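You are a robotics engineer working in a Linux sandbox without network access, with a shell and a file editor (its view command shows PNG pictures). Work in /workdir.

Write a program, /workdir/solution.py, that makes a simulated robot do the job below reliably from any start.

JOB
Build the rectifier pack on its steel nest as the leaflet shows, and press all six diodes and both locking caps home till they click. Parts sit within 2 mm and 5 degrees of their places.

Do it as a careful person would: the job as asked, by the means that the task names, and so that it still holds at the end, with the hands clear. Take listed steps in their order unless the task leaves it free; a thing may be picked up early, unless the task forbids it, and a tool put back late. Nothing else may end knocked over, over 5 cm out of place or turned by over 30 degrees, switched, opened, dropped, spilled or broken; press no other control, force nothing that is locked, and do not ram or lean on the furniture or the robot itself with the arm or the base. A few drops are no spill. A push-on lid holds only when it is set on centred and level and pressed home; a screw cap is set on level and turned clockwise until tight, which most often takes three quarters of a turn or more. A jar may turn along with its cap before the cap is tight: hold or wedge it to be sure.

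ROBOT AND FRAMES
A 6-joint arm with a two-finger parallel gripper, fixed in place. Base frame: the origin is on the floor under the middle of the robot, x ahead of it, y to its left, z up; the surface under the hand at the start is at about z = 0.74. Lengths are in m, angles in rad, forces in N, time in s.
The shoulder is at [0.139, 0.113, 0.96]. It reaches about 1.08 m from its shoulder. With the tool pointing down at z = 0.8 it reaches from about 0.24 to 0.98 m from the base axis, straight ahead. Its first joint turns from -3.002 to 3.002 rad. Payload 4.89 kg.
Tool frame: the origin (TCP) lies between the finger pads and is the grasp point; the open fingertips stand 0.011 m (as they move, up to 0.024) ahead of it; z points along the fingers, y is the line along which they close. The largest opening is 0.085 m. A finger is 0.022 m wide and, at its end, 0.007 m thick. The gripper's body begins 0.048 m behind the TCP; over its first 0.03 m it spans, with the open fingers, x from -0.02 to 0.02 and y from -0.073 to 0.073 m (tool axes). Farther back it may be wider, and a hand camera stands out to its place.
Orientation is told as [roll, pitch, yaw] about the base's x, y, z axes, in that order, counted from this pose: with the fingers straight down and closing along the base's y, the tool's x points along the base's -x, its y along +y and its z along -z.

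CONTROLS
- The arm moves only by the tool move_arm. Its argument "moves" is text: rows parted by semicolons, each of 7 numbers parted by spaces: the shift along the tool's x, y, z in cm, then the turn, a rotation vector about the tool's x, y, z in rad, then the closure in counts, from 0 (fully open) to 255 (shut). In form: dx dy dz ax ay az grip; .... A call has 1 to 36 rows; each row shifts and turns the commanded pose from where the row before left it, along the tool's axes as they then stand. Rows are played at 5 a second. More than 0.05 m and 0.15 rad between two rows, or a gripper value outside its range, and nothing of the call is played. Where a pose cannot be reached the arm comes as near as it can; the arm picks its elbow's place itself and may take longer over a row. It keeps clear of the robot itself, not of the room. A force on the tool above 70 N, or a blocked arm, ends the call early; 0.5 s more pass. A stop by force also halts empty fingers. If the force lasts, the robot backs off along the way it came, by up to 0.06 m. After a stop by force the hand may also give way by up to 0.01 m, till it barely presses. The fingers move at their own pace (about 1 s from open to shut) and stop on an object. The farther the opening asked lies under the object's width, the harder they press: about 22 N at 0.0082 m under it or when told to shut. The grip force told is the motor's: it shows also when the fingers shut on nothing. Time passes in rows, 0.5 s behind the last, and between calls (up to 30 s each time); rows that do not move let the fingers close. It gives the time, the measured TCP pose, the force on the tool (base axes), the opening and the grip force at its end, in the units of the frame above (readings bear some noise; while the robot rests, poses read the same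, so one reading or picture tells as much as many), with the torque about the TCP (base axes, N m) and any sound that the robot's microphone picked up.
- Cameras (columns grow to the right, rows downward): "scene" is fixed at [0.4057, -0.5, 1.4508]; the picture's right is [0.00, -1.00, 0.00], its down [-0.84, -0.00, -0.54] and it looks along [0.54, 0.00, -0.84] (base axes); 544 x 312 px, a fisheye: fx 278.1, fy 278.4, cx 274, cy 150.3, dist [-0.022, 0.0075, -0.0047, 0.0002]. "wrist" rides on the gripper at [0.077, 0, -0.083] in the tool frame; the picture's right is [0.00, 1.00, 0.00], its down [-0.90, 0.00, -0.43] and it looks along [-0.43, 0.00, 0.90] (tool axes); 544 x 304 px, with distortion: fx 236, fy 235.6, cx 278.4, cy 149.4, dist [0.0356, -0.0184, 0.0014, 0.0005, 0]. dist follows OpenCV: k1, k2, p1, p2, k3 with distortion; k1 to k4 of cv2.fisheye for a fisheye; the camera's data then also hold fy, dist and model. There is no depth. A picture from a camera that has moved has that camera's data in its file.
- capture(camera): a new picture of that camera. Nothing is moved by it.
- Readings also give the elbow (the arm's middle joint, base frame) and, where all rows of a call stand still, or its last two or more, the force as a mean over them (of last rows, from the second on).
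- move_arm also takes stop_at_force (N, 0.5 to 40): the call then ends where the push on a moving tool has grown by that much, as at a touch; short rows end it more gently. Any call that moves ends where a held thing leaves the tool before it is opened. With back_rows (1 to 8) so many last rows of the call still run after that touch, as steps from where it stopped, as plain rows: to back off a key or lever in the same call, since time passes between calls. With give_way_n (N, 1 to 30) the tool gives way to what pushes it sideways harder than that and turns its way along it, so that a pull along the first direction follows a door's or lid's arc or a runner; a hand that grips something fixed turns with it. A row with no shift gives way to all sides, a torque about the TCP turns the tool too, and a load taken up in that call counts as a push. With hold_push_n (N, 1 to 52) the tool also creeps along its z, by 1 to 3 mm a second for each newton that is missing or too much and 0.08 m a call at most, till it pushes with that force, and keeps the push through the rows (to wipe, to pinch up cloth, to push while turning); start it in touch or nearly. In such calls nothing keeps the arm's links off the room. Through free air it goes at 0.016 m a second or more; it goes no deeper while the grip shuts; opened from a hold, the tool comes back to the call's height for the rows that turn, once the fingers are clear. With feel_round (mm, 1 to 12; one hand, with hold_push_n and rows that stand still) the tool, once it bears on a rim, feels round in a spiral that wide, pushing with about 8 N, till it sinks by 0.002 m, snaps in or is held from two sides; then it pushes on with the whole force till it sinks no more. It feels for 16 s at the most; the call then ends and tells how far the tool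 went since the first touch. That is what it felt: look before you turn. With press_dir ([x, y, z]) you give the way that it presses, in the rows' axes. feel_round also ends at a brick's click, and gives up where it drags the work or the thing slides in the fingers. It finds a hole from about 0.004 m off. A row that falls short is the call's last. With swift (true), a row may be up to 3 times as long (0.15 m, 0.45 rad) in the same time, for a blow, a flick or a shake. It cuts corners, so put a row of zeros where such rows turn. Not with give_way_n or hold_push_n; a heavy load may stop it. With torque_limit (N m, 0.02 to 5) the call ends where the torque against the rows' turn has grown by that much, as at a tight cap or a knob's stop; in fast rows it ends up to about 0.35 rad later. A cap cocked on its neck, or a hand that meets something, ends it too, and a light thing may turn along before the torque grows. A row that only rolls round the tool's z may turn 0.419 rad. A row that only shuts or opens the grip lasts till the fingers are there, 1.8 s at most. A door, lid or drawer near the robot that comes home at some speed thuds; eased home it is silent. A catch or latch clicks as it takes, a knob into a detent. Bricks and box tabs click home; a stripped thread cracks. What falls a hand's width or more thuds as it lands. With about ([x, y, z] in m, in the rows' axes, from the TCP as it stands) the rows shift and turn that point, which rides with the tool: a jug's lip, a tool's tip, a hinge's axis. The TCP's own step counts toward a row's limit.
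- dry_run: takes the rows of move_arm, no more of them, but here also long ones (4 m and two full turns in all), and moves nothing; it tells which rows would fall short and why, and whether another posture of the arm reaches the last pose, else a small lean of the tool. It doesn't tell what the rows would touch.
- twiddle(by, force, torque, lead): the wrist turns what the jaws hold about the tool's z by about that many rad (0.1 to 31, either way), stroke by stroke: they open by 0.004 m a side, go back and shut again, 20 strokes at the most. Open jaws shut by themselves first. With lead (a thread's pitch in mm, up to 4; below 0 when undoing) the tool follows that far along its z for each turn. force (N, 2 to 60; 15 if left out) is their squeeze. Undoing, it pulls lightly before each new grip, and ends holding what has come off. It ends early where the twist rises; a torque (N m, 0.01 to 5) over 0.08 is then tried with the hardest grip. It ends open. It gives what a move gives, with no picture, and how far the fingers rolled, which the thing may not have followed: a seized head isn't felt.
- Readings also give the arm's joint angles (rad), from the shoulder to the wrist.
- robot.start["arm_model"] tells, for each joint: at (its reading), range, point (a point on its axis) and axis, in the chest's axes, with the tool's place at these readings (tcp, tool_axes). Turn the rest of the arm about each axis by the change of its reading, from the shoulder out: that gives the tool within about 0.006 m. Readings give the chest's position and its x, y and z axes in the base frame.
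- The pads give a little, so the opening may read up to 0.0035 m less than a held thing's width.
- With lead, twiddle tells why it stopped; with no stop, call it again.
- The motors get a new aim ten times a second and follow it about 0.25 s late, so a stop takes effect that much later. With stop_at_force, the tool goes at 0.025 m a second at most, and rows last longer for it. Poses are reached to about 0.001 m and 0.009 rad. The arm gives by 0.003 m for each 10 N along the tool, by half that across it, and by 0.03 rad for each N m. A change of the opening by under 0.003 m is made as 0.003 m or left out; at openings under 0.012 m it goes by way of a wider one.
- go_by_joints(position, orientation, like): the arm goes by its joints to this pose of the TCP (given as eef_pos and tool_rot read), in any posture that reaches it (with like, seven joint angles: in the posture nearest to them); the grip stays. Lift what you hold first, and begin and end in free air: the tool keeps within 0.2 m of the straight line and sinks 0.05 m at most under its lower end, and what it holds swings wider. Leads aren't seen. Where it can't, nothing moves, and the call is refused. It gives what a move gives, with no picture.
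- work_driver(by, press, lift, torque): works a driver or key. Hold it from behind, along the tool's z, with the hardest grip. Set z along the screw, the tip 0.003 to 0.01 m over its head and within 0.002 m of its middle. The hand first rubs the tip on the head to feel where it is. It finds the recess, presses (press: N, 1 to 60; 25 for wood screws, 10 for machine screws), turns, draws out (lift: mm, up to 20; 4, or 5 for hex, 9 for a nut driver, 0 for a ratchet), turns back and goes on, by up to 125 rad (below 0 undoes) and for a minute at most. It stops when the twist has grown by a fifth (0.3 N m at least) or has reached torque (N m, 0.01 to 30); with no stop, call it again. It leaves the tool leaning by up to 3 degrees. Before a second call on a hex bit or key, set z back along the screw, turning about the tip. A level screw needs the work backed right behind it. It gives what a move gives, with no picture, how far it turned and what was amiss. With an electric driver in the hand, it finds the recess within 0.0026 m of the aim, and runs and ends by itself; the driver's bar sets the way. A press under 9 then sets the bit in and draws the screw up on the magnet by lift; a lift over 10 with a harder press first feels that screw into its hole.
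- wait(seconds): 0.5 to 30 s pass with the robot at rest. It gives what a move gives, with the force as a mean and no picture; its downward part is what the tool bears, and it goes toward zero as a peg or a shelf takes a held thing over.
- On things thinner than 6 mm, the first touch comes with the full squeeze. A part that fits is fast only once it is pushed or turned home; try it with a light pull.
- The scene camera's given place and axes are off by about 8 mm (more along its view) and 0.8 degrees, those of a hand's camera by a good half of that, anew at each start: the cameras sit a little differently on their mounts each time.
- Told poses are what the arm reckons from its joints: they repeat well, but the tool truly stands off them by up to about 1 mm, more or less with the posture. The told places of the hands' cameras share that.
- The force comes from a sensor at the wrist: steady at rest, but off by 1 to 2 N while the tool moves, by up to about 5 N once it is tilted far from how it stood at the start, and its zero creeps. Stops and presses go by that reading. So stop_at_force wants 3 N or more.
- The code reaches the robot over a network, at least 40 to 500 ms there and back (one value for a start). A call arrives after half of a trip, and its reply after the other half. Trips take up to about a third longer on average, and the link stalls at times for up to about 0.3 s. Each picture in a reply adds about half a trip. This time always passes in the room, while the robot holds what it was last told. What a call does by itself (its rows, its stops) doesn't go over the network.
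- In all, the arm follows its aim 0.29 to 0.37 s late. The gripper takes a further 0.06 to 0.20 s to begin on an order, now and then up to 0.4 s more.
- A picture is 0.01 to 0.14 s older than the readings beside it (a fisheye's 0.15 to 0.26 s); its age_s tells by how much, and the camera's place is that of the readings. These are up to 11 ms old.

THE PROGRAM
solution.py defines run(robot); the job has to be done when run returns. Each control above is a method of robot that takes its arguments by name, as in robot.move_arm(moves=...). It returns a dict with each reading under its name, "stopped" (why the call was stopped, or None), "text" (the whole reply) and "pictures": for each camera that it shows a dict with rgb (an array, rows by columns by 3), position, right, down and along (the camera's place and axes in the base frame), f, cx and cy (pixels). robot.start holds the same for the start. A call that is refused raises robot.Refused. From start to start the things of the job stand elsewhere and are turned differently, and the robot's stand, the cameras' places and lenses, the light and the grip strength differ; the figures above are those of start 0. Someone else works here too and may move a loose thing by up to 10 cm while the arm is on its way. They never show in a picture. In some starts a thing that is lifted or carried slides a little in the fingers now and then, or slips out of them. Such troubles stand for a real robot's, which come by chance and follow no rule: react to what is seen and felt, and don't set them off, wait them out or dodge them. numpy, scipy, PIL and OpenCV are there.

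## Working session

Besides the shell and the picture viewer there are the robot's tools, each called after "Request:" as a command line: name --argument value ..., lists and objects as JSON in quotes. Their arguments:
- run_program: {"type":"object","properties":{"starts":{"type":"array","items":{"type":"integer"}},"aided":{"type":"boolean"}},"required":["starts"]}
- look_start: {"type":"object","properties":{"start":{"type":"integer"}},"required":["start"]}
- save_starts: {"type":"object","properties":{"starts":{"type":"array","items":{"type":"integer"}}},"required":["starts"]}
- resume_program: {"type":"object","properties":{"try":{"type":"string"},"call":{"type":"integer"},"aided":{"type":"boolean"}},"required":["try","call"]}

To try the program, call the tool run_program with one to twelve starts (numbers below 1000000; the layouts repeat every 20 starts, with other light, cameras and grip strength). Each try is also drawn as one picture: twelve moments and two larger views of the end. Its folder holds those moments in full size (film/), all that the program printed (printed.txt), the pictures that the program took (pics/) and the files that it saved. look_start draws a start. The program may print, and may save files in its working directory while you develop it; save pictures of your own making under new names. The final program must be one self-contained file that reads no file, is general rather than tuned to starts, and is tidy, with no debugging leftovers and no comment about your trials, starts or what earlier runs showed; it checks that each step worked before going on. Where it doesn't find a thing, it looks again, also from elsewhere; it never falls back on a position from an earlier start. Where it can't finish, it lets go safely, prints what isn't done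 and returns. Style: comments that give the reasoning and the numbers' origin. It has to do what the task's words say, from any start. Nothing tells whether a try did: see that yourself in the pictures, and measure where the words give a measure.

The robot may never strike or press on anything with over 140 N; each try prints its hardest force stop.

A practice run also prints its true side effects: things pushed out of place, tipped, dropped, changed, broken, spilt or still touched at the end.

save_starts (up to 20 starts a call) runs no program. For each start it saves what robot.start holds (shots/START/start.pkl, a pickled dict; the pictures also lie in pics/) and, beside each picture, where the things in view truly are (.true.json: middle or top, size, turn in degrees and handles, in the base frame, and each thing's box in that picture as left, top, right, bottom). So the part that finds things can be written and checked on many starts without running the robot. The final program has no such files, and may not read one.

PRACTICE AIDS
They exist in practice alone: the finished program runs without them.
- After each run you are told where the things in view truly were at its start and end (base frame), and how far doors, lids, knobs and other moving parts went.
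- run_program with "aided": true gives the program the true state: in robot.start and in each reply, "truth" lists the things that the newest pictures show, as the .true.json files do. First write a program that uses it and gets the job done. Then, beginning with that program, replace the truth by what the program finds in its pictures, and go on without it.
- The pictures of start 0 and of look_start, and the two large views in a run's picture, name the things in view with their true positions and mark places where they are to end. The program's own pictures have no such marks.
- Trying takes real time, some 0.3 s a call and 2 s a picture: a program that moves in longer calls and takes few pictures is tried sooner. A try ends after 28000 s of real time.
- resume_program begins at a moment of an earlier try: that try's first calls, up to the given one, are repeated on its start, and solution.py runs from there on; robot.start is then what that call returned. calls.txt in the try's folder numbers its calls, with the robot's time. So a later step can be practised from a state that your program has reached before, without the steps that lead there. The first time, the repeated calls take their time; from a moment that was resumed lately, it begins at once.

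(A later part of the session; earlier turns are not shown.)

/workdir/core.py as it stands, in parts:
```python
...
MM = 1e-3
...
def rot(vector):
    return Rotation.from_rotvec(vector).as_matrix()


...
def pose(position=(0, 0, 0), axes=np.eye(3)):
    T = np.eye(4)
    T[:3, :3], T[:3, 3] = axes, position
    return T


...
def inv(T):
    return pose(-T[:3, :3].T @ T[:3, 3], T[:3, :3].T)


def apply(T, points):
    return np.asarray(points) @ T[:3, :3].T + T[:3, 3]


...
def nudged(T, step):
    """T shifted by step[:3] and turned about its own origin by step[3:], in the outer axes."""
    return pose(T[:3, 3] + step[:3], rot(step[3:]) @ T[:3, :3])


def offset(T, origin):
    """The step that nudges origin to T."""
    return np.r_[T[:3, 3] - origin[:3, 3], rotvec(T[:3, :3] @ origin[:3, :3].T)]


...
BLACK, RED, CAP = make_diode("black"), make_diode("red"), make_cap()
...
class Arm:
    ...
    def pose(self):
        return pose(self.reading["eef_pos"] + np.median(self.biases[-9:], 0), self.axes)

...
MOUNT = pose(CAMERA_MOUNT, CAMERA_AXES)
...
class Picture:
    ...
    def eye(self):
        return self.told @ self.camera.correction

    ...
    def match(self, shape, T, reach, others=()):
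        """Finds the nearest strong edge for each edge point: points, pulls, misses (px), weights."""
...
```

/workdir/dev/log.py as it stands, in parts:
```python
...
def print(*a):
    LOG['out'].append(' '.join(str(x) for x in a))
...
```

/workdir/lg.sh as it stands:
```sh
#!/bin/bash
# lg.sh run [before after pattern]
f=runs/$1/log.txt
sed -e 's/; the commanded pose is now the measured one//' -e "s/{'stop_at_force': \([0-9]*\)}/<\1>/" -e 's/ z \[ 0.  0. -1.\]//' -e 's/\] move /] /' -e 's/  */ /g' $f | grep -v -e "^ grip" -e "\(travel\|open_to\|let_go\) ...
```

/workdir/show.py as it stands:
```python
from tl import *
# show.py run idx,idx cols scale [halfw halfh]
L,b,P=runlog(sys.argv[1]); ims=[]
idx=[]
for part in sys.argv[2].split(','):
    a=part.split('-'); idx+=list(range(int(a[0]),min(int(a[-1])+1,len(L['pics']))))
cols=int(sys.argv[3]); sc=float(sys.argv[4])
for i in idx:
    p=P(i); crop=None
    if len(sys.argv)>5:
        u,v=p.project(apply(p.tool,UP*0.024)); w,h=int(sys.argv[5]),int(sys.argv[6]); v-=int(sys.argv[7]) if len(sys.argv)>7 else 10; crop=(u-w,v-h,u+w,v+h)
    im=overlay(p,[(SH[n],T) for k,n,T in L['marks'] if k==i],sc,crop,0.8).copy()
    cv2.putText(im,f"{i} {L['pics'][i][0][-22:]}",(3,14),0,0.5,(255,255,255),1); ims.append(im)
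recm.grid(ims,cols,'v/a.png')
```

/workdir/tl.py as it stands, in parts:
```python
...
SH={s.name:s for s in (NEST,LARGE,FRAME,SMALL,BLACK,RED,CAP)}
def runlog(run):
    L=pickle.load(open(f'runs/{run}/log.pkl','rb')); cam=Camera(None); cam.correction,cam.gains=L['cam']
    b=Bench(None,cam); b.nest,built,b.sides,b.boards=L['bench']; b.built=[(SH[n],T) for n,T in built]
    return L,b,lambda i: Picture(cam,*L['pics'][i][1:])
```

View /workdir/v/a.png

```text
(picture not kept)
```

```bash
cd /workdir && ./lg.sh 019_start19 45 6 "doesn't sit" | head -70
```

```text
 refit small heat sink [ 0.5 0. 30. ] yaw 0.2 z [0. 0. 1.] agree 0.64
[314] put tips [17.4 23.4 61.5] gap 11.5 F [ 0.3 -0.4 -0.5] 
[315] put/feel <8> tips [17.7 23.4 43.7] gap 11.5 F [ 0.5 -0.3 0. ] 
 left 3.11 [ 0.22 -0.22 3.11 -0.64 -4.43 -5.08]
[320] pic 55 look_at_pack
 sits 0.84
[322] finish/press/feel <4> tips [17. 23.7 48.6] gap 4.0 F [ 0.6 -0.2 0.2] 
[323] finish/press/feel <26> tips [17.6 23.9 45. ] gap 1.9 F [-0.5 -0.4 2.6] stopped in row 22: TOUCH ['heard: snap']
 press -0.36
[328] pic 56 approach
 found locking cap 0.99 [-138.9 -175.2 0. ] yaw -1.0 z [0. 0. 1.]
 found locking cap 1.07 [ -15. -170.1 0. ] yaw 0.0 z [0. 0. 1.]
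[330] pic 57 approach
 found locking cap 1.06 [ -15.2 -170.2 0. ] yaw 0.0 z [0. 0. 1.]
 take locking cap put [ -15.2 -170.2 30.3] yaw 165.0 open 25.0 cost 0.00
[332] take/feel <5> tips [ -15. -170.5 6.1] gap 24.8 F [ 0.3 -0.4 0.1] 
[334] pic 58 take
 held locking cap moved [ 0.03 -0.21 0. ] [ 0. 0. -0.] agree 0.82 like 0.98
[335] take tips [ -15.3 -170.2 61.9] gap 13.6 F [ 0.5 -0.3 -0.7] 
[337] pic 59 put
 held locking cap moved [-0.12 -0.07 0. ] [-0. 0. 0.] agree 0.82 like 0.85
 refit large heat sink [ 0. 0.3 16. ] yaw -0.1 z [0. 0. 1.] agree 0.40
[338] put tips [ -4.8 -35.1 66.2] gap 13.6 F [ 0.5 -0.3 0.1] 
[339] put/feel <8> tips [ -4.4 -35. 44. ] gap 13.6 F [ 0.2 0. -0.1] 
 left 2.2 [ 0.46 0.21 2.2 -1.84 1.27 -6. ]
[344] pic 60 look_at_pack
 sits 1.01
[346] finish/press/feel <4> tips [ -5.1 -35. 50.2] gap 5.1 F [ 0.8 -0.2 -0.1] 
[347] finish/press/feel <26> tips [ -5. -35.3 47.9] gap 4.8 F [ 0. -0.1 3.3] stopped in row 20: TOUCH ['heard: snap']
 press -0.08
[352] pic 61 approach
 found locking cap 1.05 [-139.3 -175.3 0. ] yaw 0.0 z [0. 0. 1.]
 take locking cap put [-139.3 -175.3 30.3] yaw 180.0 open 25.0 cost 0.00
[354] take/feel <5> tips [-138.6 -175.3 6.3] gap 24.8 F [ 0.5 0. -0.1] 
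[356] pic 62 take
 held locking cap moved [-0.03 -0.08 0. ] [-0. 0. -0.] agree 0.78 like 0.99
[357] take tips [-139.2 -175.2 62. ] gap 14.1 F [ 0.4 -0.1 -0.7] 
[359] pic 63 put
 held locking cap moved [-0.04 0.03 0. ] [ 0. 0. -0.] agree 0.59 like 0.86
 refit large heat sink [ 0.2 0.1 16. ] yaw -0.1 z [0. 0. 1.] agree 0.36
[360] put tips [-4.4 35.4 67.2] gap 14.1 F [ 0.5 -0.3 -0.1] 
[361] put/feel <8> tips [-4.2 35.7 44.7] gap 14.1 F [ 0.4 0.1 -0.2] 
 left 2.7 [ 0.04 -0.32 2.7 3.56 3.51 -0.21]
[366] pic 64 look_at_pack
 sits 0.71
Trying again: the locking cap doesn't sit in its place
[368] pic 65 recover/look_at_pack
 sits 0.71
[370] pic 66 recover/look_round
[372] pic 67 recover/look_round
 free locking cap 0.91 [-4.5 35.5 37.1] yaw -0.2 z [-0.01 0.03 1. ]
 take locking cap shift [-4.6 35.7 62.5] yaw 165.0 open 25.2 cost 0.48
```

```bash
cd /workdir && grep -n "" runs/019_start19/log.txt | sed -n '/\[372\]/,/\[398\]/p' | cut -c1-220; python3 show.py 019_start19 60,64,66,67 2 3 110 75 45
```

```text
511:[372] pic 67 recover/look_round
512:   free locking cap 0.91 [-4.5 35.5 37.1] yaw -0.2 z [-0.01  0.03  1.  ]
513:   take locking cap shift [-4.6 35.7 62.5] yaw 165.0 z [ 0.  0. -1.] open 25.2 cost 0.48
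514:[373] move recover/retrieve/take/open_to  tips [-7.8 32.4 84.6] gap 25.6 F [ 0.7 -0.1 -0.2]  
515:[374] move recover/retrieve/take/travel  tips [-4.3 36.  68.7] gap 25.6 F [ 0.4 -0.4  0. ]  
516:[375] move recover/retrieve/take/feel {'stop_at_force': 5} tips [-4.  36.  39.5] gap 25.6 F [ 0.4 -0.2 -0.2]  
517:[376] move recover/retrieve/take/open_to  tips [-4.6 37.1 38.9] gap 14.1 F [0.6 2.6 0.1]  
518:[377] move recover/retrieve/take  tips [-4.8 36.  61.8] gap 14.1 F [ 0.6 -0.4 -1.9]  
519:[378] move r/retrieve/lay_aside/set_down/travel  tips [-99.9   1.7  32.5] gap 14.1 F [ 0.9 -0.7  0.9] stopped in row 7: the force on the tool passed its limit at 70 N (the readings are from after the stop); the comma
520:Trying again: stopped in row 7: the force on the tool passed its limit at 70 N (the readings are from after the stop); the commanded pose is now the measured one
521:[379] move cover/free/lay_aside/set_down/travel  tips [-98.4   1.8  31.2] gap 14.1 F [-8.2  2.2 37.4]  
522:Trying again: the arm fell short of a pose
523:[380] move cover/free/lay_aside/set_down/travel  tips [-97.4   1.9  31.8] gap 14.1 F [-1.9 -0.4  5.9] stopped in row 2: the force on the tool passed its limit at 73 N (the readings are from after the stop); the comma
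524:Trying again: stopped in row 2: the force on the tool passed its limit at 73 N (the readings are from after the stop); the commanded pose is now the measured one
525:[381] move cover/free/lay_aside/set_down/travel  tips [-97.2   1.9  31.1] gap 14.1 F [-6.2 -0.8 38.8]  
526:Trying again: the arm fell short of a pose
527:[382] move cover/free/lay_aside/set_down/travel  tips [-96.6   1.7  31.6] gap 14.1 F [-3.3  0.2  6.9] stopped in row 2: the force on the tool passed its limit at 73 N (the readings are from after the stop); the comma
528:Trying again: stopped in row 2: the force on the tool passed its limit at 73 N (the readings are from after the stop); the commanded pose is now the measured one
529:[383] move cover/free/lay_aside/set_down/travel  tips [-95.9   1.4  31.4] gap 14.1 F [-2.5 -1.2 37.9]  
530:Trying again: the arm fell short of a pose
531:[384] move cover/free/lay_aside/set_down/travel  tips [-95.3   1.1  32. ] gap 14.1 F [-2.  -0.6  4.5] stopped in row 2: the force on the tool passed its limit at 71 N (the readings are from after the stop); the comma
532:Trying again: stopped in row 2: the force on the tool passed its limit at 71 N (the readings are from after the stop); the commanded pose is now the measured one
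533:[385] move cover/free/lay_aside/set_down/travel  tips [-99.8   1.8  32.4] gap 14.1 F [ 0.6 -0.3  1.3] stopped in row 5: the force on the tool passed its limit at 70 N (the readings are from after the stop); the comma
534:Trying again: stopped in row 5: the force on the tool passed its limit at 70 N (the readings are from after the stop); the commanded pose is now the measured one
535:[386] move cover/free/lay_aside/set_down/travel  tips [-98.6   2.   31.3] gap 14.1 F [-8.   2.  36.7]  
536:Trying again: the arm fell short of a pose
537:[387] move cover/free/lay_aside/set_down/travel  tips [-97.3   1.9  31.7] gap 14.1 F [-1.1  0.2  5.3] stopped in row 2: the force on the tool passed its limit at 74 N (the readings are from after the stop); the comma
538:Trying again: stopped in row 2: the force on the tool passed its limit at 74 N (the readings are from after the stop); the commanded pose is now the measured one
539:[388] move cover/free/lay_aside/set_down/travel  tips [-97.3   2.1  31.2] gap 14.1 F [-3.1 -1.5 37.9]  
540:Trying again: the arm fell short of a pose
541:[389] move cover/free/lay_aside/set_down/travel  tips [-96.7   2.   31.7] gap 14.1 F [-2.6 -0.1  6.5] stopped in row 2: the force on the tool passed its limit at 73 N (the readings are from after the stop); the comma
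542:Trying again: stopped in row 2: the force on the tool passed its limit at 73 N (the readings are from after the stop); the commanded pose is now the measured one
543:[390] move cover/free/lay_aside/set_down/travel  tips [-96.3   1.8  31.2] gap 14.1 F [-2.9 -0.5 37.5]  
544:Trying again: the arm fell short of a pose
545:[391] move cover/free/lay_aside/set_down/travel  tips [-96.1   1.6  31.7] gap 14.1 F [-3.1 -0.5  6.1] stopped in row 2: the force on the tool passed its limit at 71 N (the readings are from after the stop); the comma
546:Trying again: stopped in row 2: the force on the tool passed its limit at 71 N (the readings are from after the stop); the commanded pose is now the measured one
547:[392] move cover/free/lay_aside/set_down/travel  tips [-94.8   1.3  31.5] gap 14.1 F [ 0.1 -1.4 37.2]  
548:Trying again: the arm fell short of a pose
549:Stopping: the locking cap could not be fitted. Not fitted: locking cap.
550:[393] move leave/free/lay_aside/set_down/travel  tips [-103.2    2.3   32.3] gap 14.1 F [-3.4  0.5  8.6] stopped in row 5: the force on the tool passed its limit at 82 N (the readings are from after the stop); the co
551:[394] move leave/feel {'stop_at_force': 3} tips [-102.4    2.2   32.2] gap 14.1 F [ 0.9 -0.1  1.4] stopped in row 2: TOUCH 
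552:[395] move leave/let_go/open_to  tips [-101.6    1.9   32.3] gap 22.1 F [ 0.7 -0.6 -0.1]  
553:[396] move leave/let_go  tips [-101.9    2.1   61.7] gap 22.1 F [ 0.6 -0.3 -0.6]  
554:[397] move leave  tips [-101.8    2.9  160.2] gap 22.1 F [ 0.7 -0.5 -0.7]  
```

View /workdir/v/a.png

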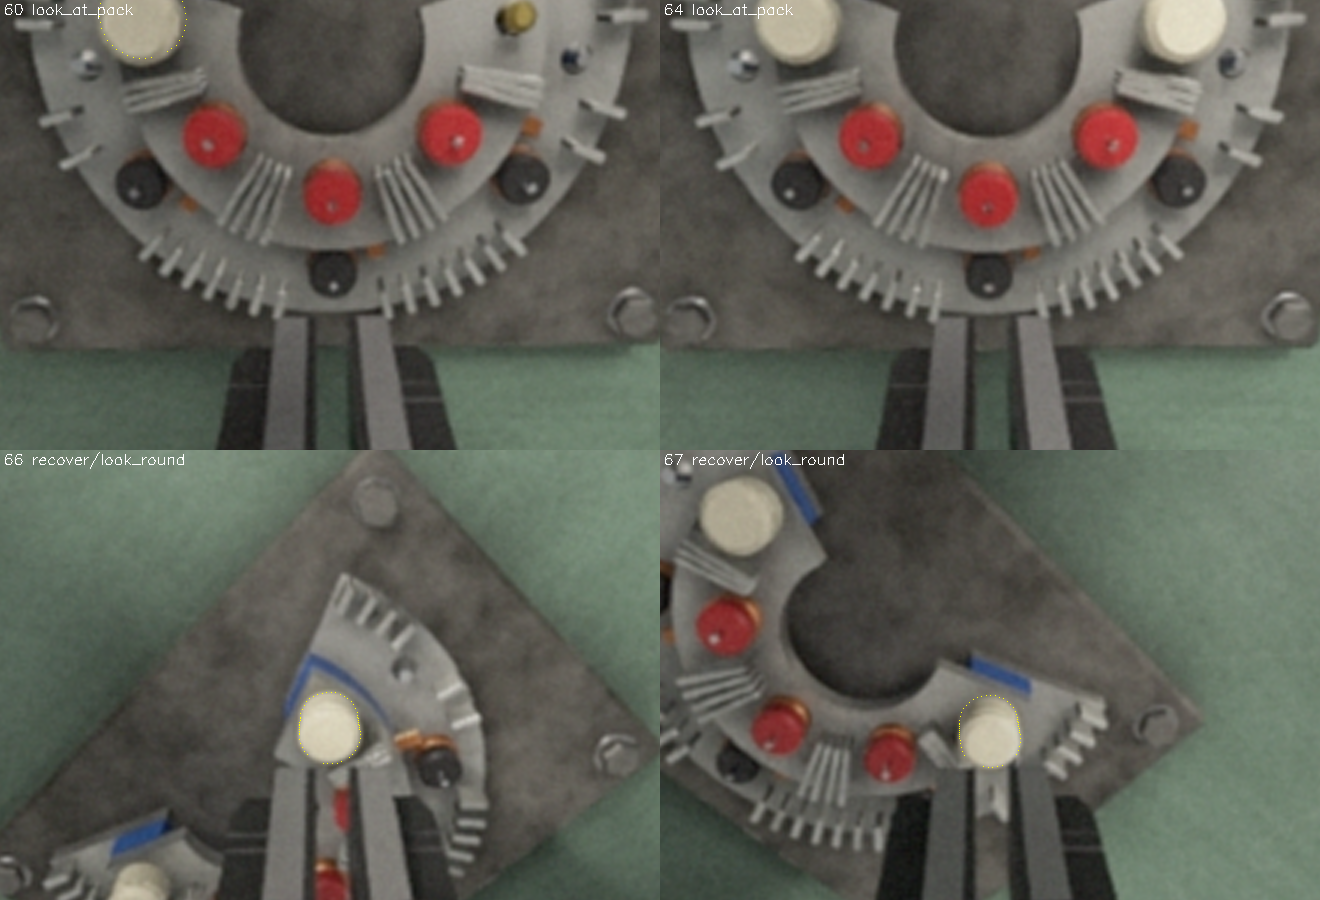

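```bash
cd /workdir && cat tl.py; cat t_cal2.py | head -60; ls runs | tail -50 | tr '\n' ' '
```

```text
from core import *
import pickle,recm,sys,time,glob
np.set_printoptions(suppress=True,precision=2,linewidth=200)
def load(run,verbose=False):
    rec=pickle.load(open(f'{run}/rec.pkl','rb')); cam=Camera(None)
    for t,d,g in rec:
        if g>0.08:
            cam.learn(Picture(cam,d,g))
            if verbose: print('   ',offset(cam.correction,np.eye(4))*1000)
    return cam,[(t,Picture(cam,d,g)) for t,d,g in rec]
def overlay(p,items,sc=2,crop=None,gamma=1.0,others=()):
    im=cv2.resize(np.clip(255*(p.data['rgb']/255.)**gamma,0,255).astype(np.uint8),None,fx=sc,fy=sc,interpolation=cv2.INTER_CUBIC)
    for k,(sh,T) in enumerate(items):
        _,px,_=p.edge_points(sh,T,[o for o in list(items)+list(others) if o[1] is not T])
        for u,v in (px+0.5)*sc-0.5: cv2.circle(im,(int(round(u)),int(round(v))),0 if sc<5 else 1,[(255,255,0),(0,255,255),(255,0,255)][k%3],-1)
    if crop is not None:
        x0,y0,x1,y1=[int(c*sc) for c in crop]; im=im[max(y0,0):y1,max(x0,0):x1]
    return im
def around(p,pt,r):
    u,v=p.project(pt); return (u-r,v-r,u+r,v+r)
import json
def truth(start):
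    out=[]
    for c in ('wrist','scene'):
        for t in json.load(open(f'shots/{start}/pics/000_{c}.true.json'))['things']:
            if not any(t['name']==o['name'] and t['centre']==o['centre'] for o in out): out.append(t)
    return out
def surveys():
    for run,cam,rec in pickle.load(open('survey.pkl','rb')):
        yield run,int(run.split('start')[1]),cam,[(t,Picture(cam,d,g)) for t,d,g in rec]
def bench_of(cam,ps):
    b=Bench(None,cam); p=[p for t,p in ps if t=='over'][0]
    plan=PlanView(flat(UP*(BENCH_Z+NEST_TOP/2)),(-1.2,1.2),(-1.2,1.2),5*MM)
    g,seen=plan.draw(p,p.mat); votes=(plan.draw(p,p.colours['metal'])[0]-g)*seen
    score,T=search_outline(plan,votes,NEST,np.arange(0,180,5)*DEG)
    centre,yaw=apply(T,NEST.boxes[0,:3]*[1,1,0]),heading(T[:3,0]); yaw+=np.pi*(polar(1,yaw)@centre<0)
    N=flat([*centre[:2],BENCH_Z],yaw)@pose(-NEST.boxes[0,:3]*[1,1,0])
    b.nest=fit(NEST,N,[p for t,p in ps if t=='cal'],[0.01,0.01,0.002,0,0,0.05],(12,6,3,2))
    b.map_room([p for t,p in ps if t in('over','scan')]); b.score=score
    return b
SH={s.name:s for s in (NEST,LARGE,FRAME,SMALL,BLACK,RED,CAP)}
def runlog(run):
    L=pickle.load(open(f'runs/{run}/log.pkl','rb')); cam=Camera(None); cam.correction,cam.gains=L['cam']
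    b=Bench(None,cam); b.nest,built,b.sides,b.boards=L['bench']; b.built=[(SH[n],T) for n,T in built]
    return L,b,lambda i: Picture(cam,*L['pics'][i][1:])
from t_cal import *
from scipy.optimize import least_squares
def texture(plan,p):
    grey,seen=plan.draw(p,np.log(p.sharp.sum(2)+12))
    blur=lambda im,s: cv2.GaussianBlur(im*seen,(0,0),s)/(cv2.GaussianBlur(seen.astype(np.float32),(0,0),s)+1e-6)
    band=(blur(grey,1.5)-blur(grey,10))*seen
    return np.clip(128+40*band/(band[seen].std()+1e-6),0,255).astype(np.uint8),seen
def calib2(cam,nest,pictures,show=None):
    step=np.zeros(7); 
    for rnd,reach in enumerate((30,6,3)):
        plan=PlanView(raised(nest,NEST_TOP+step[6]),(-0.05,0.09),(-0.1,0.1),0.5*MM)
        drawn=[texture(plan,p) for p in pictures]
        first,seen0=drawn[0]; pairs=[]
        half=24
        spots=lattice(np.arange(-15,60,15),np.arange(-60,61,15),[16])*MM
        spots=[s for s in spots if np.linalg.norm(s[:2]-LARGE_HOLES[:,:2]*MM,axis=1).min()>0.02]
        for k,(image,seen) in enumerate(drawn[1:],1):
            a,b=[],[]
            for s in spots:
                i,j=plan.index(apply(nest,s)); r=half+reach
                near=np.s_[i-half:i+half+1,j-half:j+half+1]; wide=np.s_[i-r:i+r+1,j-r:j+r+1]
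                if not (seen0[near].all() and seen[near].all()): continue
                sc=cv2.matchTemplate(image[wide],first[near],cv2.TM_CCOEFF_NORMED)
                u,v=np.unravel_index(sc[1:-1,1:-1].argmax(),sc[1:-1,1:-1].shape); u+=1;v+=1
                if sc[u,v]<0.6 or sc[u,v]<sc.max(): continue
                du=0.5*(sc[u-1,v]-sc[u+1,v])/(sc[u-1,v]-2*sc[u,v]+sc[u+1,v]); dv=0.5*(sc[u,v-1]-sc[u,v+1])/(sc[u,v-1]-2*sc[u,v]+sc[u,v+1])
                a.append(plan.points[i,j]); b.append(plan.points[i,j]+nest[:3,:3]@[u+du-reach,v+dv-reach,0]*plan.cell)
            if a: pairs.append((pictures[k],pictures[0].rays(pictures[0].project(np.array(a))),pictures[k].rays(pictures[k].project(np.array(b)))))
        def res(x):
            cam.correction=pose(x[:3],rot(x[3:6])); z=nest[2,3]+NEST_TOP+x[6]
            return np.r_[np.concatenate([(pictures[0].ground(a,z)-p.ground(b,z))[:,:2].ravel() for p,a,b in pairs])/(0.2*MM),x/(5*MM)]
        r=least_squares(res,step,loss='cauchy',x_scale=MM); step=r.x; e=res(step)
    if show: recm.grid([np.dstack([d[0]]*3) for d in drawn],3,show,1)
    return step,[len(p[1]) for p in pairs],np.median(abs(e))*0.2
if __name__=='__main__':
  np.set_printoptions(suppress=True,precision=2,linewidth=200)
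  for run in sys.argv[1:]:
    cam,rec=load(run); t=time.time()
    ps=[Picture(cam,d,g) for t_,d,g in rec if t_ in('cal','over','scan')]
    nest=coarse(ps[0]); step,n,e=calib2(cam,nest,ps[3:],'v/b.png')
    nest=raised(nest,step[6]); nest=fit(NEST,nest,ps[3:],[0.01,0.01,0,0,0,0.05],(12,6,3,1.5))
    print(run,nest[:3,3]*1000,round(heading(nest[:3,0])/DEG,2),step[:6]*1000,n,round(e,3),np.array([p.agreement(NEST,nest) for p in ps]),round(time.time()-t,1))
  recm.grid([overlay(p,[(NEST,nest)],2,(100,20,444,260)) for p in ps[2:]],3,'v/a.png')
008_start6 008_start7 008_start8 008_start9 009_start10 009_start11 009_start12 009_start13 009_start14 009_start15 009_start16 009_start3 009_start7 009_start9 010_start8 011_start8 012_start0 012_start1 012_start8 013_start2 013_start3 013_start8 014_start2 014_start3 014_start4 014_start5 014_start6 014_start7 015_start4 016_start4 017_start3 017_start4 017_start5 017_start6 018_start10 018_start11 018_start4 018_start9 019_start12 019_start13 019_start14 019_start15 019_start16 019_start17 019_start18 019_start19 019_start20 019_start21 019_start22 019_start23 
```

```bash
cd /workdir && for r in runs/019_*; do echo "$r: $(grep '   sits' $r/log.txt | awk '{printf "%s ", $2}')"; done; for r in runs/019_*; do echo "$r: $(grep '   refit' $r/log.txt | sed -e 's/.*\(nest\|sink\) \[/[/' -e 's/ z \[.*agree//' -e 's/  */ /g' | awk '{printf "%s | ", $0}' | sed -e 's/yaw //g' -e 's/ \(16\|30\|0\)\. \]/]/g')"; done
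```

```text
runs/019_start12: 0.76 0.8 0.88 0.86 0.76 0.69 0.84 0.86 0.86 1.05 1.01 
runs/019_start13: 0.7 0.77 0.85 0.81 0.69 0.63 0.88 0.85 0.89 1.07 1.02 
runs/019_start14: 0.72 0.7 0.86 0.8 0.69 
runs/019_start15: 0.7 0.79 0.84 0.81 0.74 0.6 0.88 0.88 0.87 1.02 0.88 
runs/019_start16: 0.68 0.78 0.87 0.82 0.69 0.61 0.88 0.89 0.86 1.05 1.06 
runs/019_start17: 0.69 0.76 0.87 0.85 0.73 0.64 0.87 0.89 0.87 0.99 1.02 
runs/019_start18: 0.7 0.77 0.89 0.85 0.66 0.61 0.9 0.89 0.92 0.97 1.02 
runs/019_start19: 0.73 0.82 0.84 0.77 0.71 0.61 0.85 0.82 0.84 1.01 0.71 0.71 
runs/019_start20: 0.76 0.8 0.85 0.89 0.76 0.68 0.89 0.86 0.86 1.07 1.02 
runs/019_start21: 0.75 0.8 0.88 0.83 0.76 0.67 0.85 0.85 0.85 1.04 0.94 
runs/019_start22: 0.74 0.81 0.87 0.83 0.68 0.66 0.88 0.86 0.86 1.05 1.02 
runs/019_start23: 0.8 0.85 0.87 0.82 0.74 0.69 0.88 0.89 0.87 1.06 1.03 
runs/019_start12: [0.6 0.5] -0.0 0.53 | [ 0. 0.1] -0.1 0.71 | [ 0.1 0.2] -0.1 0.75 | [ 0.4 -0.2] -0.1 0.68 | [ 0.4 0.2] 0.0 0.53 | [-0.1 -0.] -0.3 0.44 | [ 0.1 -0.6] -0.5 0.71 | [ 0.8 -0.2] -0.4 0.71 | [ 0.7 -0.3] 0.0 0.65 | [ 0.5 0.3] 0.0 0.44 | [ 0.4 -0.] -0.0 0.42 | 
runs/019_start13: [-0.3 0.3] 0.0 0.52 | [-0.3 -0.2] 0.4 0.62 | [-0.1 0.1] -0.1 0.62 | [ 0.1 -0.2] -0.3 0.67 | [-0.2 -0.5] 0.2 0.41 | [ 0.4 -0.4] 0.3 0.41 | [ 0.5 -0.] 0.1 0.60 | [ 0.1 0.6] -0.1 0.61 | [ 0.5 0.] -0.1 0.59 | [ 0. 0.5] -0.0 0.40 | [ 0.2 0.2] -0.0 0.37 | 
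runs/019_start14: [ 0.3 -0.5] 0.1 0.44 | [-0.9 -0.8] -0.1 0.65 | [-0.1 1.2] -0.1 0.59 | [-0.1 -0.6] -0.1 0.66 | [-0.9 1.1] 0.3 0.46 | [-1.2 -1.] 0.3 0.45 | [-2. -1.2] 0.0 0.44 | 
runs/019_start15: [-0.5 -0.3] 0.1 0.39 | [-0.9 0.3] -0.1 0.65 | [-0.1 0.3] 0.0 0.65 | [-0. -0.1] -0.0 0.63 | [ 0.2 -0.1] 0.3 0.46 | [ 0.3 0.4] 0.1 0.43 | [ 0. -0.2] 0.1 0.55 | [ 0.2 0.8] 0.1 0.63 | [ 0.1 -0.3] -0.3 0.62 | [ 0.6 0.5] -0.0 0.42 | [ 0.3 -0.2] -0.0 0.34 | 
runs/019_start16: [-0.4 -0.2] -0.0 0.33 | [-0.5 -0.1] -0.0 0.59 | [ 0.2 0.8] -0.0 0.61 | [ 0.1 0.2] 0.0 0.64 | [-0.1 0.9] 0.2 0.43 | [ 0.6 0.3] -0.1 0.43 | [-0.4 0.5] -0.8 0.61 | [ 0.6 0.6] -0.8 0.59 | [ 0.4 0.4] 0.0 0.58 | [ 0.2 0.4] 0.0 0.43 | [ 0.1 0.1] 0.0 0.39 | 
runs/019_start17: [-0.3 -0.3] -0.0 0.41 | [-0.1 0.1] 0.0 0.62 | [ 0.3 0.3] 0.0 0.68 | [ 0.1 0.3] -0.2 0.68 | [ 0.1 0.4] 0.1 0.47 | [ 0.1 0.2] -0.2 0.43 | [ 0.3 -0.3] 0.7 0.66 | [ 0.4 0.4] 0.1 0.70 | [ 0.5 -0.4] 0.1 0.63 | [ 0.1 0.1] 0.0 0.44 | [ 0.2 0.1] -0.0 0.38 | 
runs/019_start18: [-0.2 0.1] 0.0 0.32 | [-0.4 0.3] -0.2 0.63 | [ 0.3 -0.] 0.0 0.65 | [-0.7 -0.3] -0.0 0.64 | [-0.2 0.3] 0.3 0.48 | [ 0.5 0.2] -0.3 0.43 | [-0.1 0.3] -0.2 0.58 | [ 0.3 0.2] -0.7 0.62 | [ 0.1 -0.4] -0.1 0.57 | [ 0.3 0.3] -0.0 0.42 | [ 0.4 0.2] -0.1 0.37 | 
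runs/019_start19: [0.3 0.2] -0.6 0.26 | [-0.1 0.5] -0.4 0.70 | [-0.2 -0.3] -0.2 0.68 | [-0. 0.1] -0.1 0.69 | [ 0.1 -0.6] 0.1 0.47 | [ 0.4 0.3] -0.0 0.41 | [ 0.2 0.4] -0.2 0.66 | [ 0.5 -0.2] -0.3 0.65 | [ 0.5 0.] 0.2 0.64 | [ 0. 0.3] -0.1 0.40 | [ 0.2 0.1] -0.1 0.36 | 
runs/019_start20: [-0. -0.4] 0.0 0.46 | [-0.3 0.1] -0.2 0.73 | [-0.2 -0.3] -0.2 0.72 | [-0. 0.5] -0.1 0.72 | [ 0. 0.2] 0.1 0.47 | [ 0.4 -0.2] 0.4 0.42 | [ 0.3 0.2] 0.4 0.67 | [ 0.4 0.2] -0.1 0.69 | [ 0.9 0.2] 0.2 0.66 | [ 0.2 0.1] -0.1 0.44 | [ 0.5 0.2] 0.0 0.40 | 
runs/019_start21: [ 0.4 -0.3] -0.6 0.26 | [-0. 0.2] -0.2 0.71 | [-0. -0. 16.] 0.0 0.71 | [ 0.1 0.1] 0.0 0.70 | [ 0.1 0.2] 0.1 0.51 | [ 0.4 0.2] 0.1 0.41 | [ 0.5 0.3] 0.3 0.70 | [ 0.4 0.8] -0.1 0.65 | [ 0.2 0.8] 0.5 0.67 | [ 0.3 0.4] 0.0 0.42 | [ 0.3 0.5] 0.0 0.37 | 
runs/019_start22: [-0.5 -1.] -0.2 0.39 | [ 0.2 -0.2] -0.4 0.68 | [ 0. -0.2] -0.3 0.66 | [-0.2 -0.1] -0.4 0.69 | [-0.1 -0.5] 0.2 0.45 | [ 0.5 -0.2] -0.4 0.40 | [ 0.2 -0.4] -0.5 0.58 | [ 0. -0.8] -0.3 0.68 | [ 0.5 -0.5] -0.1 0.64 | [ 0.3 -0.1] -0.0 0.46 | [ 0.3 -0.2] -0.1 0.40 | 
runs/019_start23: [-0.4 -0.9] 0.1 0.55 | [-0.3 0.] -0.3 0.72 | [-0.4 -0.4] -0.3 0.74 | [-0.1 -0.1] -0.1 0.76 | [ 0.3 -0.4] 0.0 0.47 | [ 0.1 0.] 0.3 0.42 | [ 0. 1.1] 0.0 0.77 | [ 0.5 0.1] -0.3 0.71 | [ 0.2 0.5] 0.6 0.72 | [-0. 0.4] 0.2 0.45 | [ 0.2 0.3] 0.3 0.43 | 
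```

```bash
cd /workdir && cat > t_ba.py <<'EOF'
from tl import *
def built_at(L,b):
    """for each picture the number of built solids and what is held"""
    out={}; n=1
    txt=L['out']; cur=None
    held={i:(SH[name],after) for i,name,before,after in L.get('held',[])}
    for line in txt:
        if '] pic ' in line:
            cur=int(line.split('] pic ')[1].split()[0]); out[cur]=(n,held.get(cur),line.split()[-1])
        if line.startswith('    sits') :
            v=float(line.split()[1])
            if n<len(b.built):
                sh=b.built[n][0]
                if v>(0.8 if sh is CAP else 0.5 if sh.ring else 0.45): n+=1
    return out
def ba(cam,b,views,pads=None,prior=(3*MM,0.008),reaches=(4,3,2,1.5,1.5)):
    """views: (picture, n built, held). unknown: cam 6, each of plates 3+z"""
    plates=[k for k,(s,T) in enumerate(b.built) if not s.skin]
    N=6+4*len(plates)
    sol=[list(x) for x in b.solids]
    x=np.zeros(N); c0=cam.correction.copy(); T0={k:sol[k][1] for k in plates}
    spread=np.r_[[prior[0]]*3,[prior[1]]*3,np.tile([2*MM,2*MM,0.3*MM,0.02],len(plates))]
    for reach in np.repeat(reaches,2):
        H=np.diag(1/spread**2); g=-x/spread**2
        for p,n,held in views:
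            for j,k in enumerate(plates):
                if k>=n: continue
                others=[tuple(s) for s in sol[k+1:n]]+([(held[0],p.tool@held[1])] if held else [])
                pts,pull,miss,w=p.match(sol[k][0],sol[k][1],reach,others)
                J=np.zeros((len(pts),N)); R=p.eye[:3,:3]
                J[:,:3]=-pull@R; J[:,3:6]=-np.cross(pts-p.eye[:3,3],pull)@R
                J[:,6+4*j:9+4*j]=pull; J[:,9+4*j]=np.cross(pts-sol[k][1][:3,3],pull)[:,2]
                H+=J.T@(J*w[:,None])/0.25; g+=J.T@(w*miss)/0.25
        x=x+np.linalg.solve(H,g)
        cam.correction=c0@pose(x[:3],rot(x[3:6]))
        for j,k in enumerate(plates): sol[k][1]=nudged(T0[k],np.r_[x[6+4*j:9+4*j],0,0,x[9+4*j]])
    return c0,x,sol
def err_at(c0,c1,pt):
    """where a point (tool frame), truly at pt under c1, appears under c0"""
    return apply(MOUNT@c0@inv(c1)@inv(MOUNT),pt)-pt
if __name__=='__main__':
  for run in sys.argv[1:]:
    L,b,P=runlog(run); cam=b.camera; B=built_at(L,b)
    views=[(P(i),n,h) for i,(n,h,who) in B.items() if who.endswith(('put','look_at_pack'))]
    c0,x,sol=ba(cam,b,views)
    print(run,'pad cal',offset(c0,np.eye(4))*1000,'ba',offset(cam.correction,np.eye(4))*1000)
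    print('    err at tips',err_at(c0,cam.correction,np.array([0,0,.024]))*1000,'+35',err_at(c0,cam.correction,np.array([0,0,.059]))*1000,'plates',x[6:].reshape(-1,4)[:,:3].ravel()*1000)
EOF
time python3 t_ba.py $(cd runs; ls -d 019_*)
```

```text
019_start12 pad cal [ 1.07 -3.38  1.67  5.95  1.61  4.49] ba [ 0.91 -3.04  1.79  8.29  3.27  4.87]
    err at tips [ 0.12 -0.05 -0.14] +35 [ 0.03 -0.11 -0.14] plates [-0.1   0.33 -0.09 -0.22  0.16  0.2   0.32 -0.38  0.73 -0.15 -0.16  0.38]
019_start13 pad cal [ 1.36 -0.43 -0.68  5.63 -6.19  3.65] ba [ 1.78 -0.68  0.19  4.53 -8.09  8.38]
    err at tips [ 0.26 -0.05 -0.8 ] +35 [ 0.3  -0.06 -0.8 ] plates [ 0.04  0.18 -0.66  0.55  0.31 -0.05  0.18  0.32  0.26 -0.03  0.24 -0.25]
019_start14 pad cal [ -6.16  -2.07 -11.42  -9.5    2.09  -3.79] ba [ -6.97  -2.31 -11.14  -7.07   5.42  -5.31]
    err at tips [-0.4   0.29 -0.54] +35 [-0.48  0.21 -0.54] plates [-0.91 -0.27  0.13 -0.68  0.32  0.57 -1.57 -0.25  0.02]
019_start15 pad cal [-5.02 -1.31 -9.79  6.09  2.99 -3.25] ba [-5.42 -1.03 -8.82  8.9   6.62 -3.72]
    err at tips [ 0.33 -0.12 -0.97] +35 [ 0.23 -0.23 -0.96] plates [ 0.39 -0.12 -0.68  0.32 -0.42 -0.11  0.   -0.1  -0.68  0.15  0.18  0.09]
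019_start16 pad cal [-0.05 -1.21  4.74 -1.36  2.22 -3.43] ba [ 0.08 -1.3   5.2  -1.8   3.   -3.55]
    err at tips [ 0.16 -0.23 -0.42] +35 [ 0.17 -0.26 -0.42] plates [-0.09  0.47 -0.37  0.3   0.66  0.37  0.13  0.14  0.4   0.11  0.5   0.29]
019_start17 pad cal [ 3.08 -2.78 -8.83 -0.05  7.03 -4.32] ba [ 2.74 -2.7  -8.35  1.24  9.02 -4.39]
    err at tips [ 0.13  0.06 -0.51] +35 [ 0.08 -0.   -0.51] plates [ 0.13  0.22 -0.7   0.08 -0.04 -0.12 -0.09 -0.01  0.38 -0.21  0.03  0.21]
019_start18 pad cal [ -4.91  -1.12   4.07 -11.88   1.72   4.32] ba [-4.92 -0.77  4.79 -9.51  3.66  3.51]
    err at tips [ 0.37 -0.25 -0.67] +35 [ 0.29 -0.3  -0.67] plates [ 0.02  0.44 -0.4   0.28  0.19  0.04  0.56  0.18  0.64  0.32 -0.06  0.13]
019_start19 pad cal [-1.68  5.48  2.01  3.2   1.3  11.04] ba [-1.73  5.49  2.61  2.75  2.75 13.86]
    err at tips [ 0.31 -0.07 -0.49] +35 [ 0.33 -0.16 -0.49] plates [ 0.17  0.49 -0.77  0.29  0.04 -0.39  0.13  0.85  0.46  0.62  0.04 -0.28]
019_start20 pad cal [ 1.7   2.93 -8.05 -1.72  2.62  2.55] ba [ 1.63  2.51 -7.31 -4.51  3.69  5.71]
    err at tips [ 0.25 -0.   -0.63] +35 [ 0.35 -0.09 -0.63] plates [ 0.35  0.06 -0.57  0.71 -0.14 -0.08  0.28 -0.27  0.39  0.39 -0.44  0.02]
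019_start21 pad cal [-2.94 -0.21  7.56 -3.12 10.94 -3.3 ] ba [-3.24 -0.36  8.19 -2.86 13.14 -1.99]
    err at tips [ 0.11  0.06 -0.64] +35 [ 0.1  -0.02 -0.64] plates [-0.05  0.39 -0.69 -0.02  0.12 -0.36  0.18  0.13 -0.14  0.02  0.44 -0.42]
019_start22 pad cal [-2.    3.99 -6.77  4.86  0.79  2.19] ba [-2.44  4.15 -6.43  4.8   2.98  1.93]
    err at tips [ 0.29  0.14 -0.22] +35 [ 0.29  0.07 -0.22] plates [ 0.26  0.06 -0.17  0.44  0.09  0.18  0.29 -0.33  0.64  0.08 -0.29  0.18]
019_start23 pad cal [ 5.12  2.8  -2.34  6.4  10.05 -1.95] ba [ 5.66  3.28 -2.15  7.55  9.    1.63]
    err at tips [ 0.37 -0.33 -0.05] +35 [ 0.33 -0.35 -0.05] plates [ 0.09  0.65 -0.12  0.52  0.54  0.12  0.08  0.39  0.75  0.56 -0.04 -0.02]
real	0m33.743s
user	0m33.098s
sys	0m0.431s
```

```bash
cd /workdir && python3 show.py 019_start14 35,36,37,38 2 3 110 75 25
```

```text
(no output)
```

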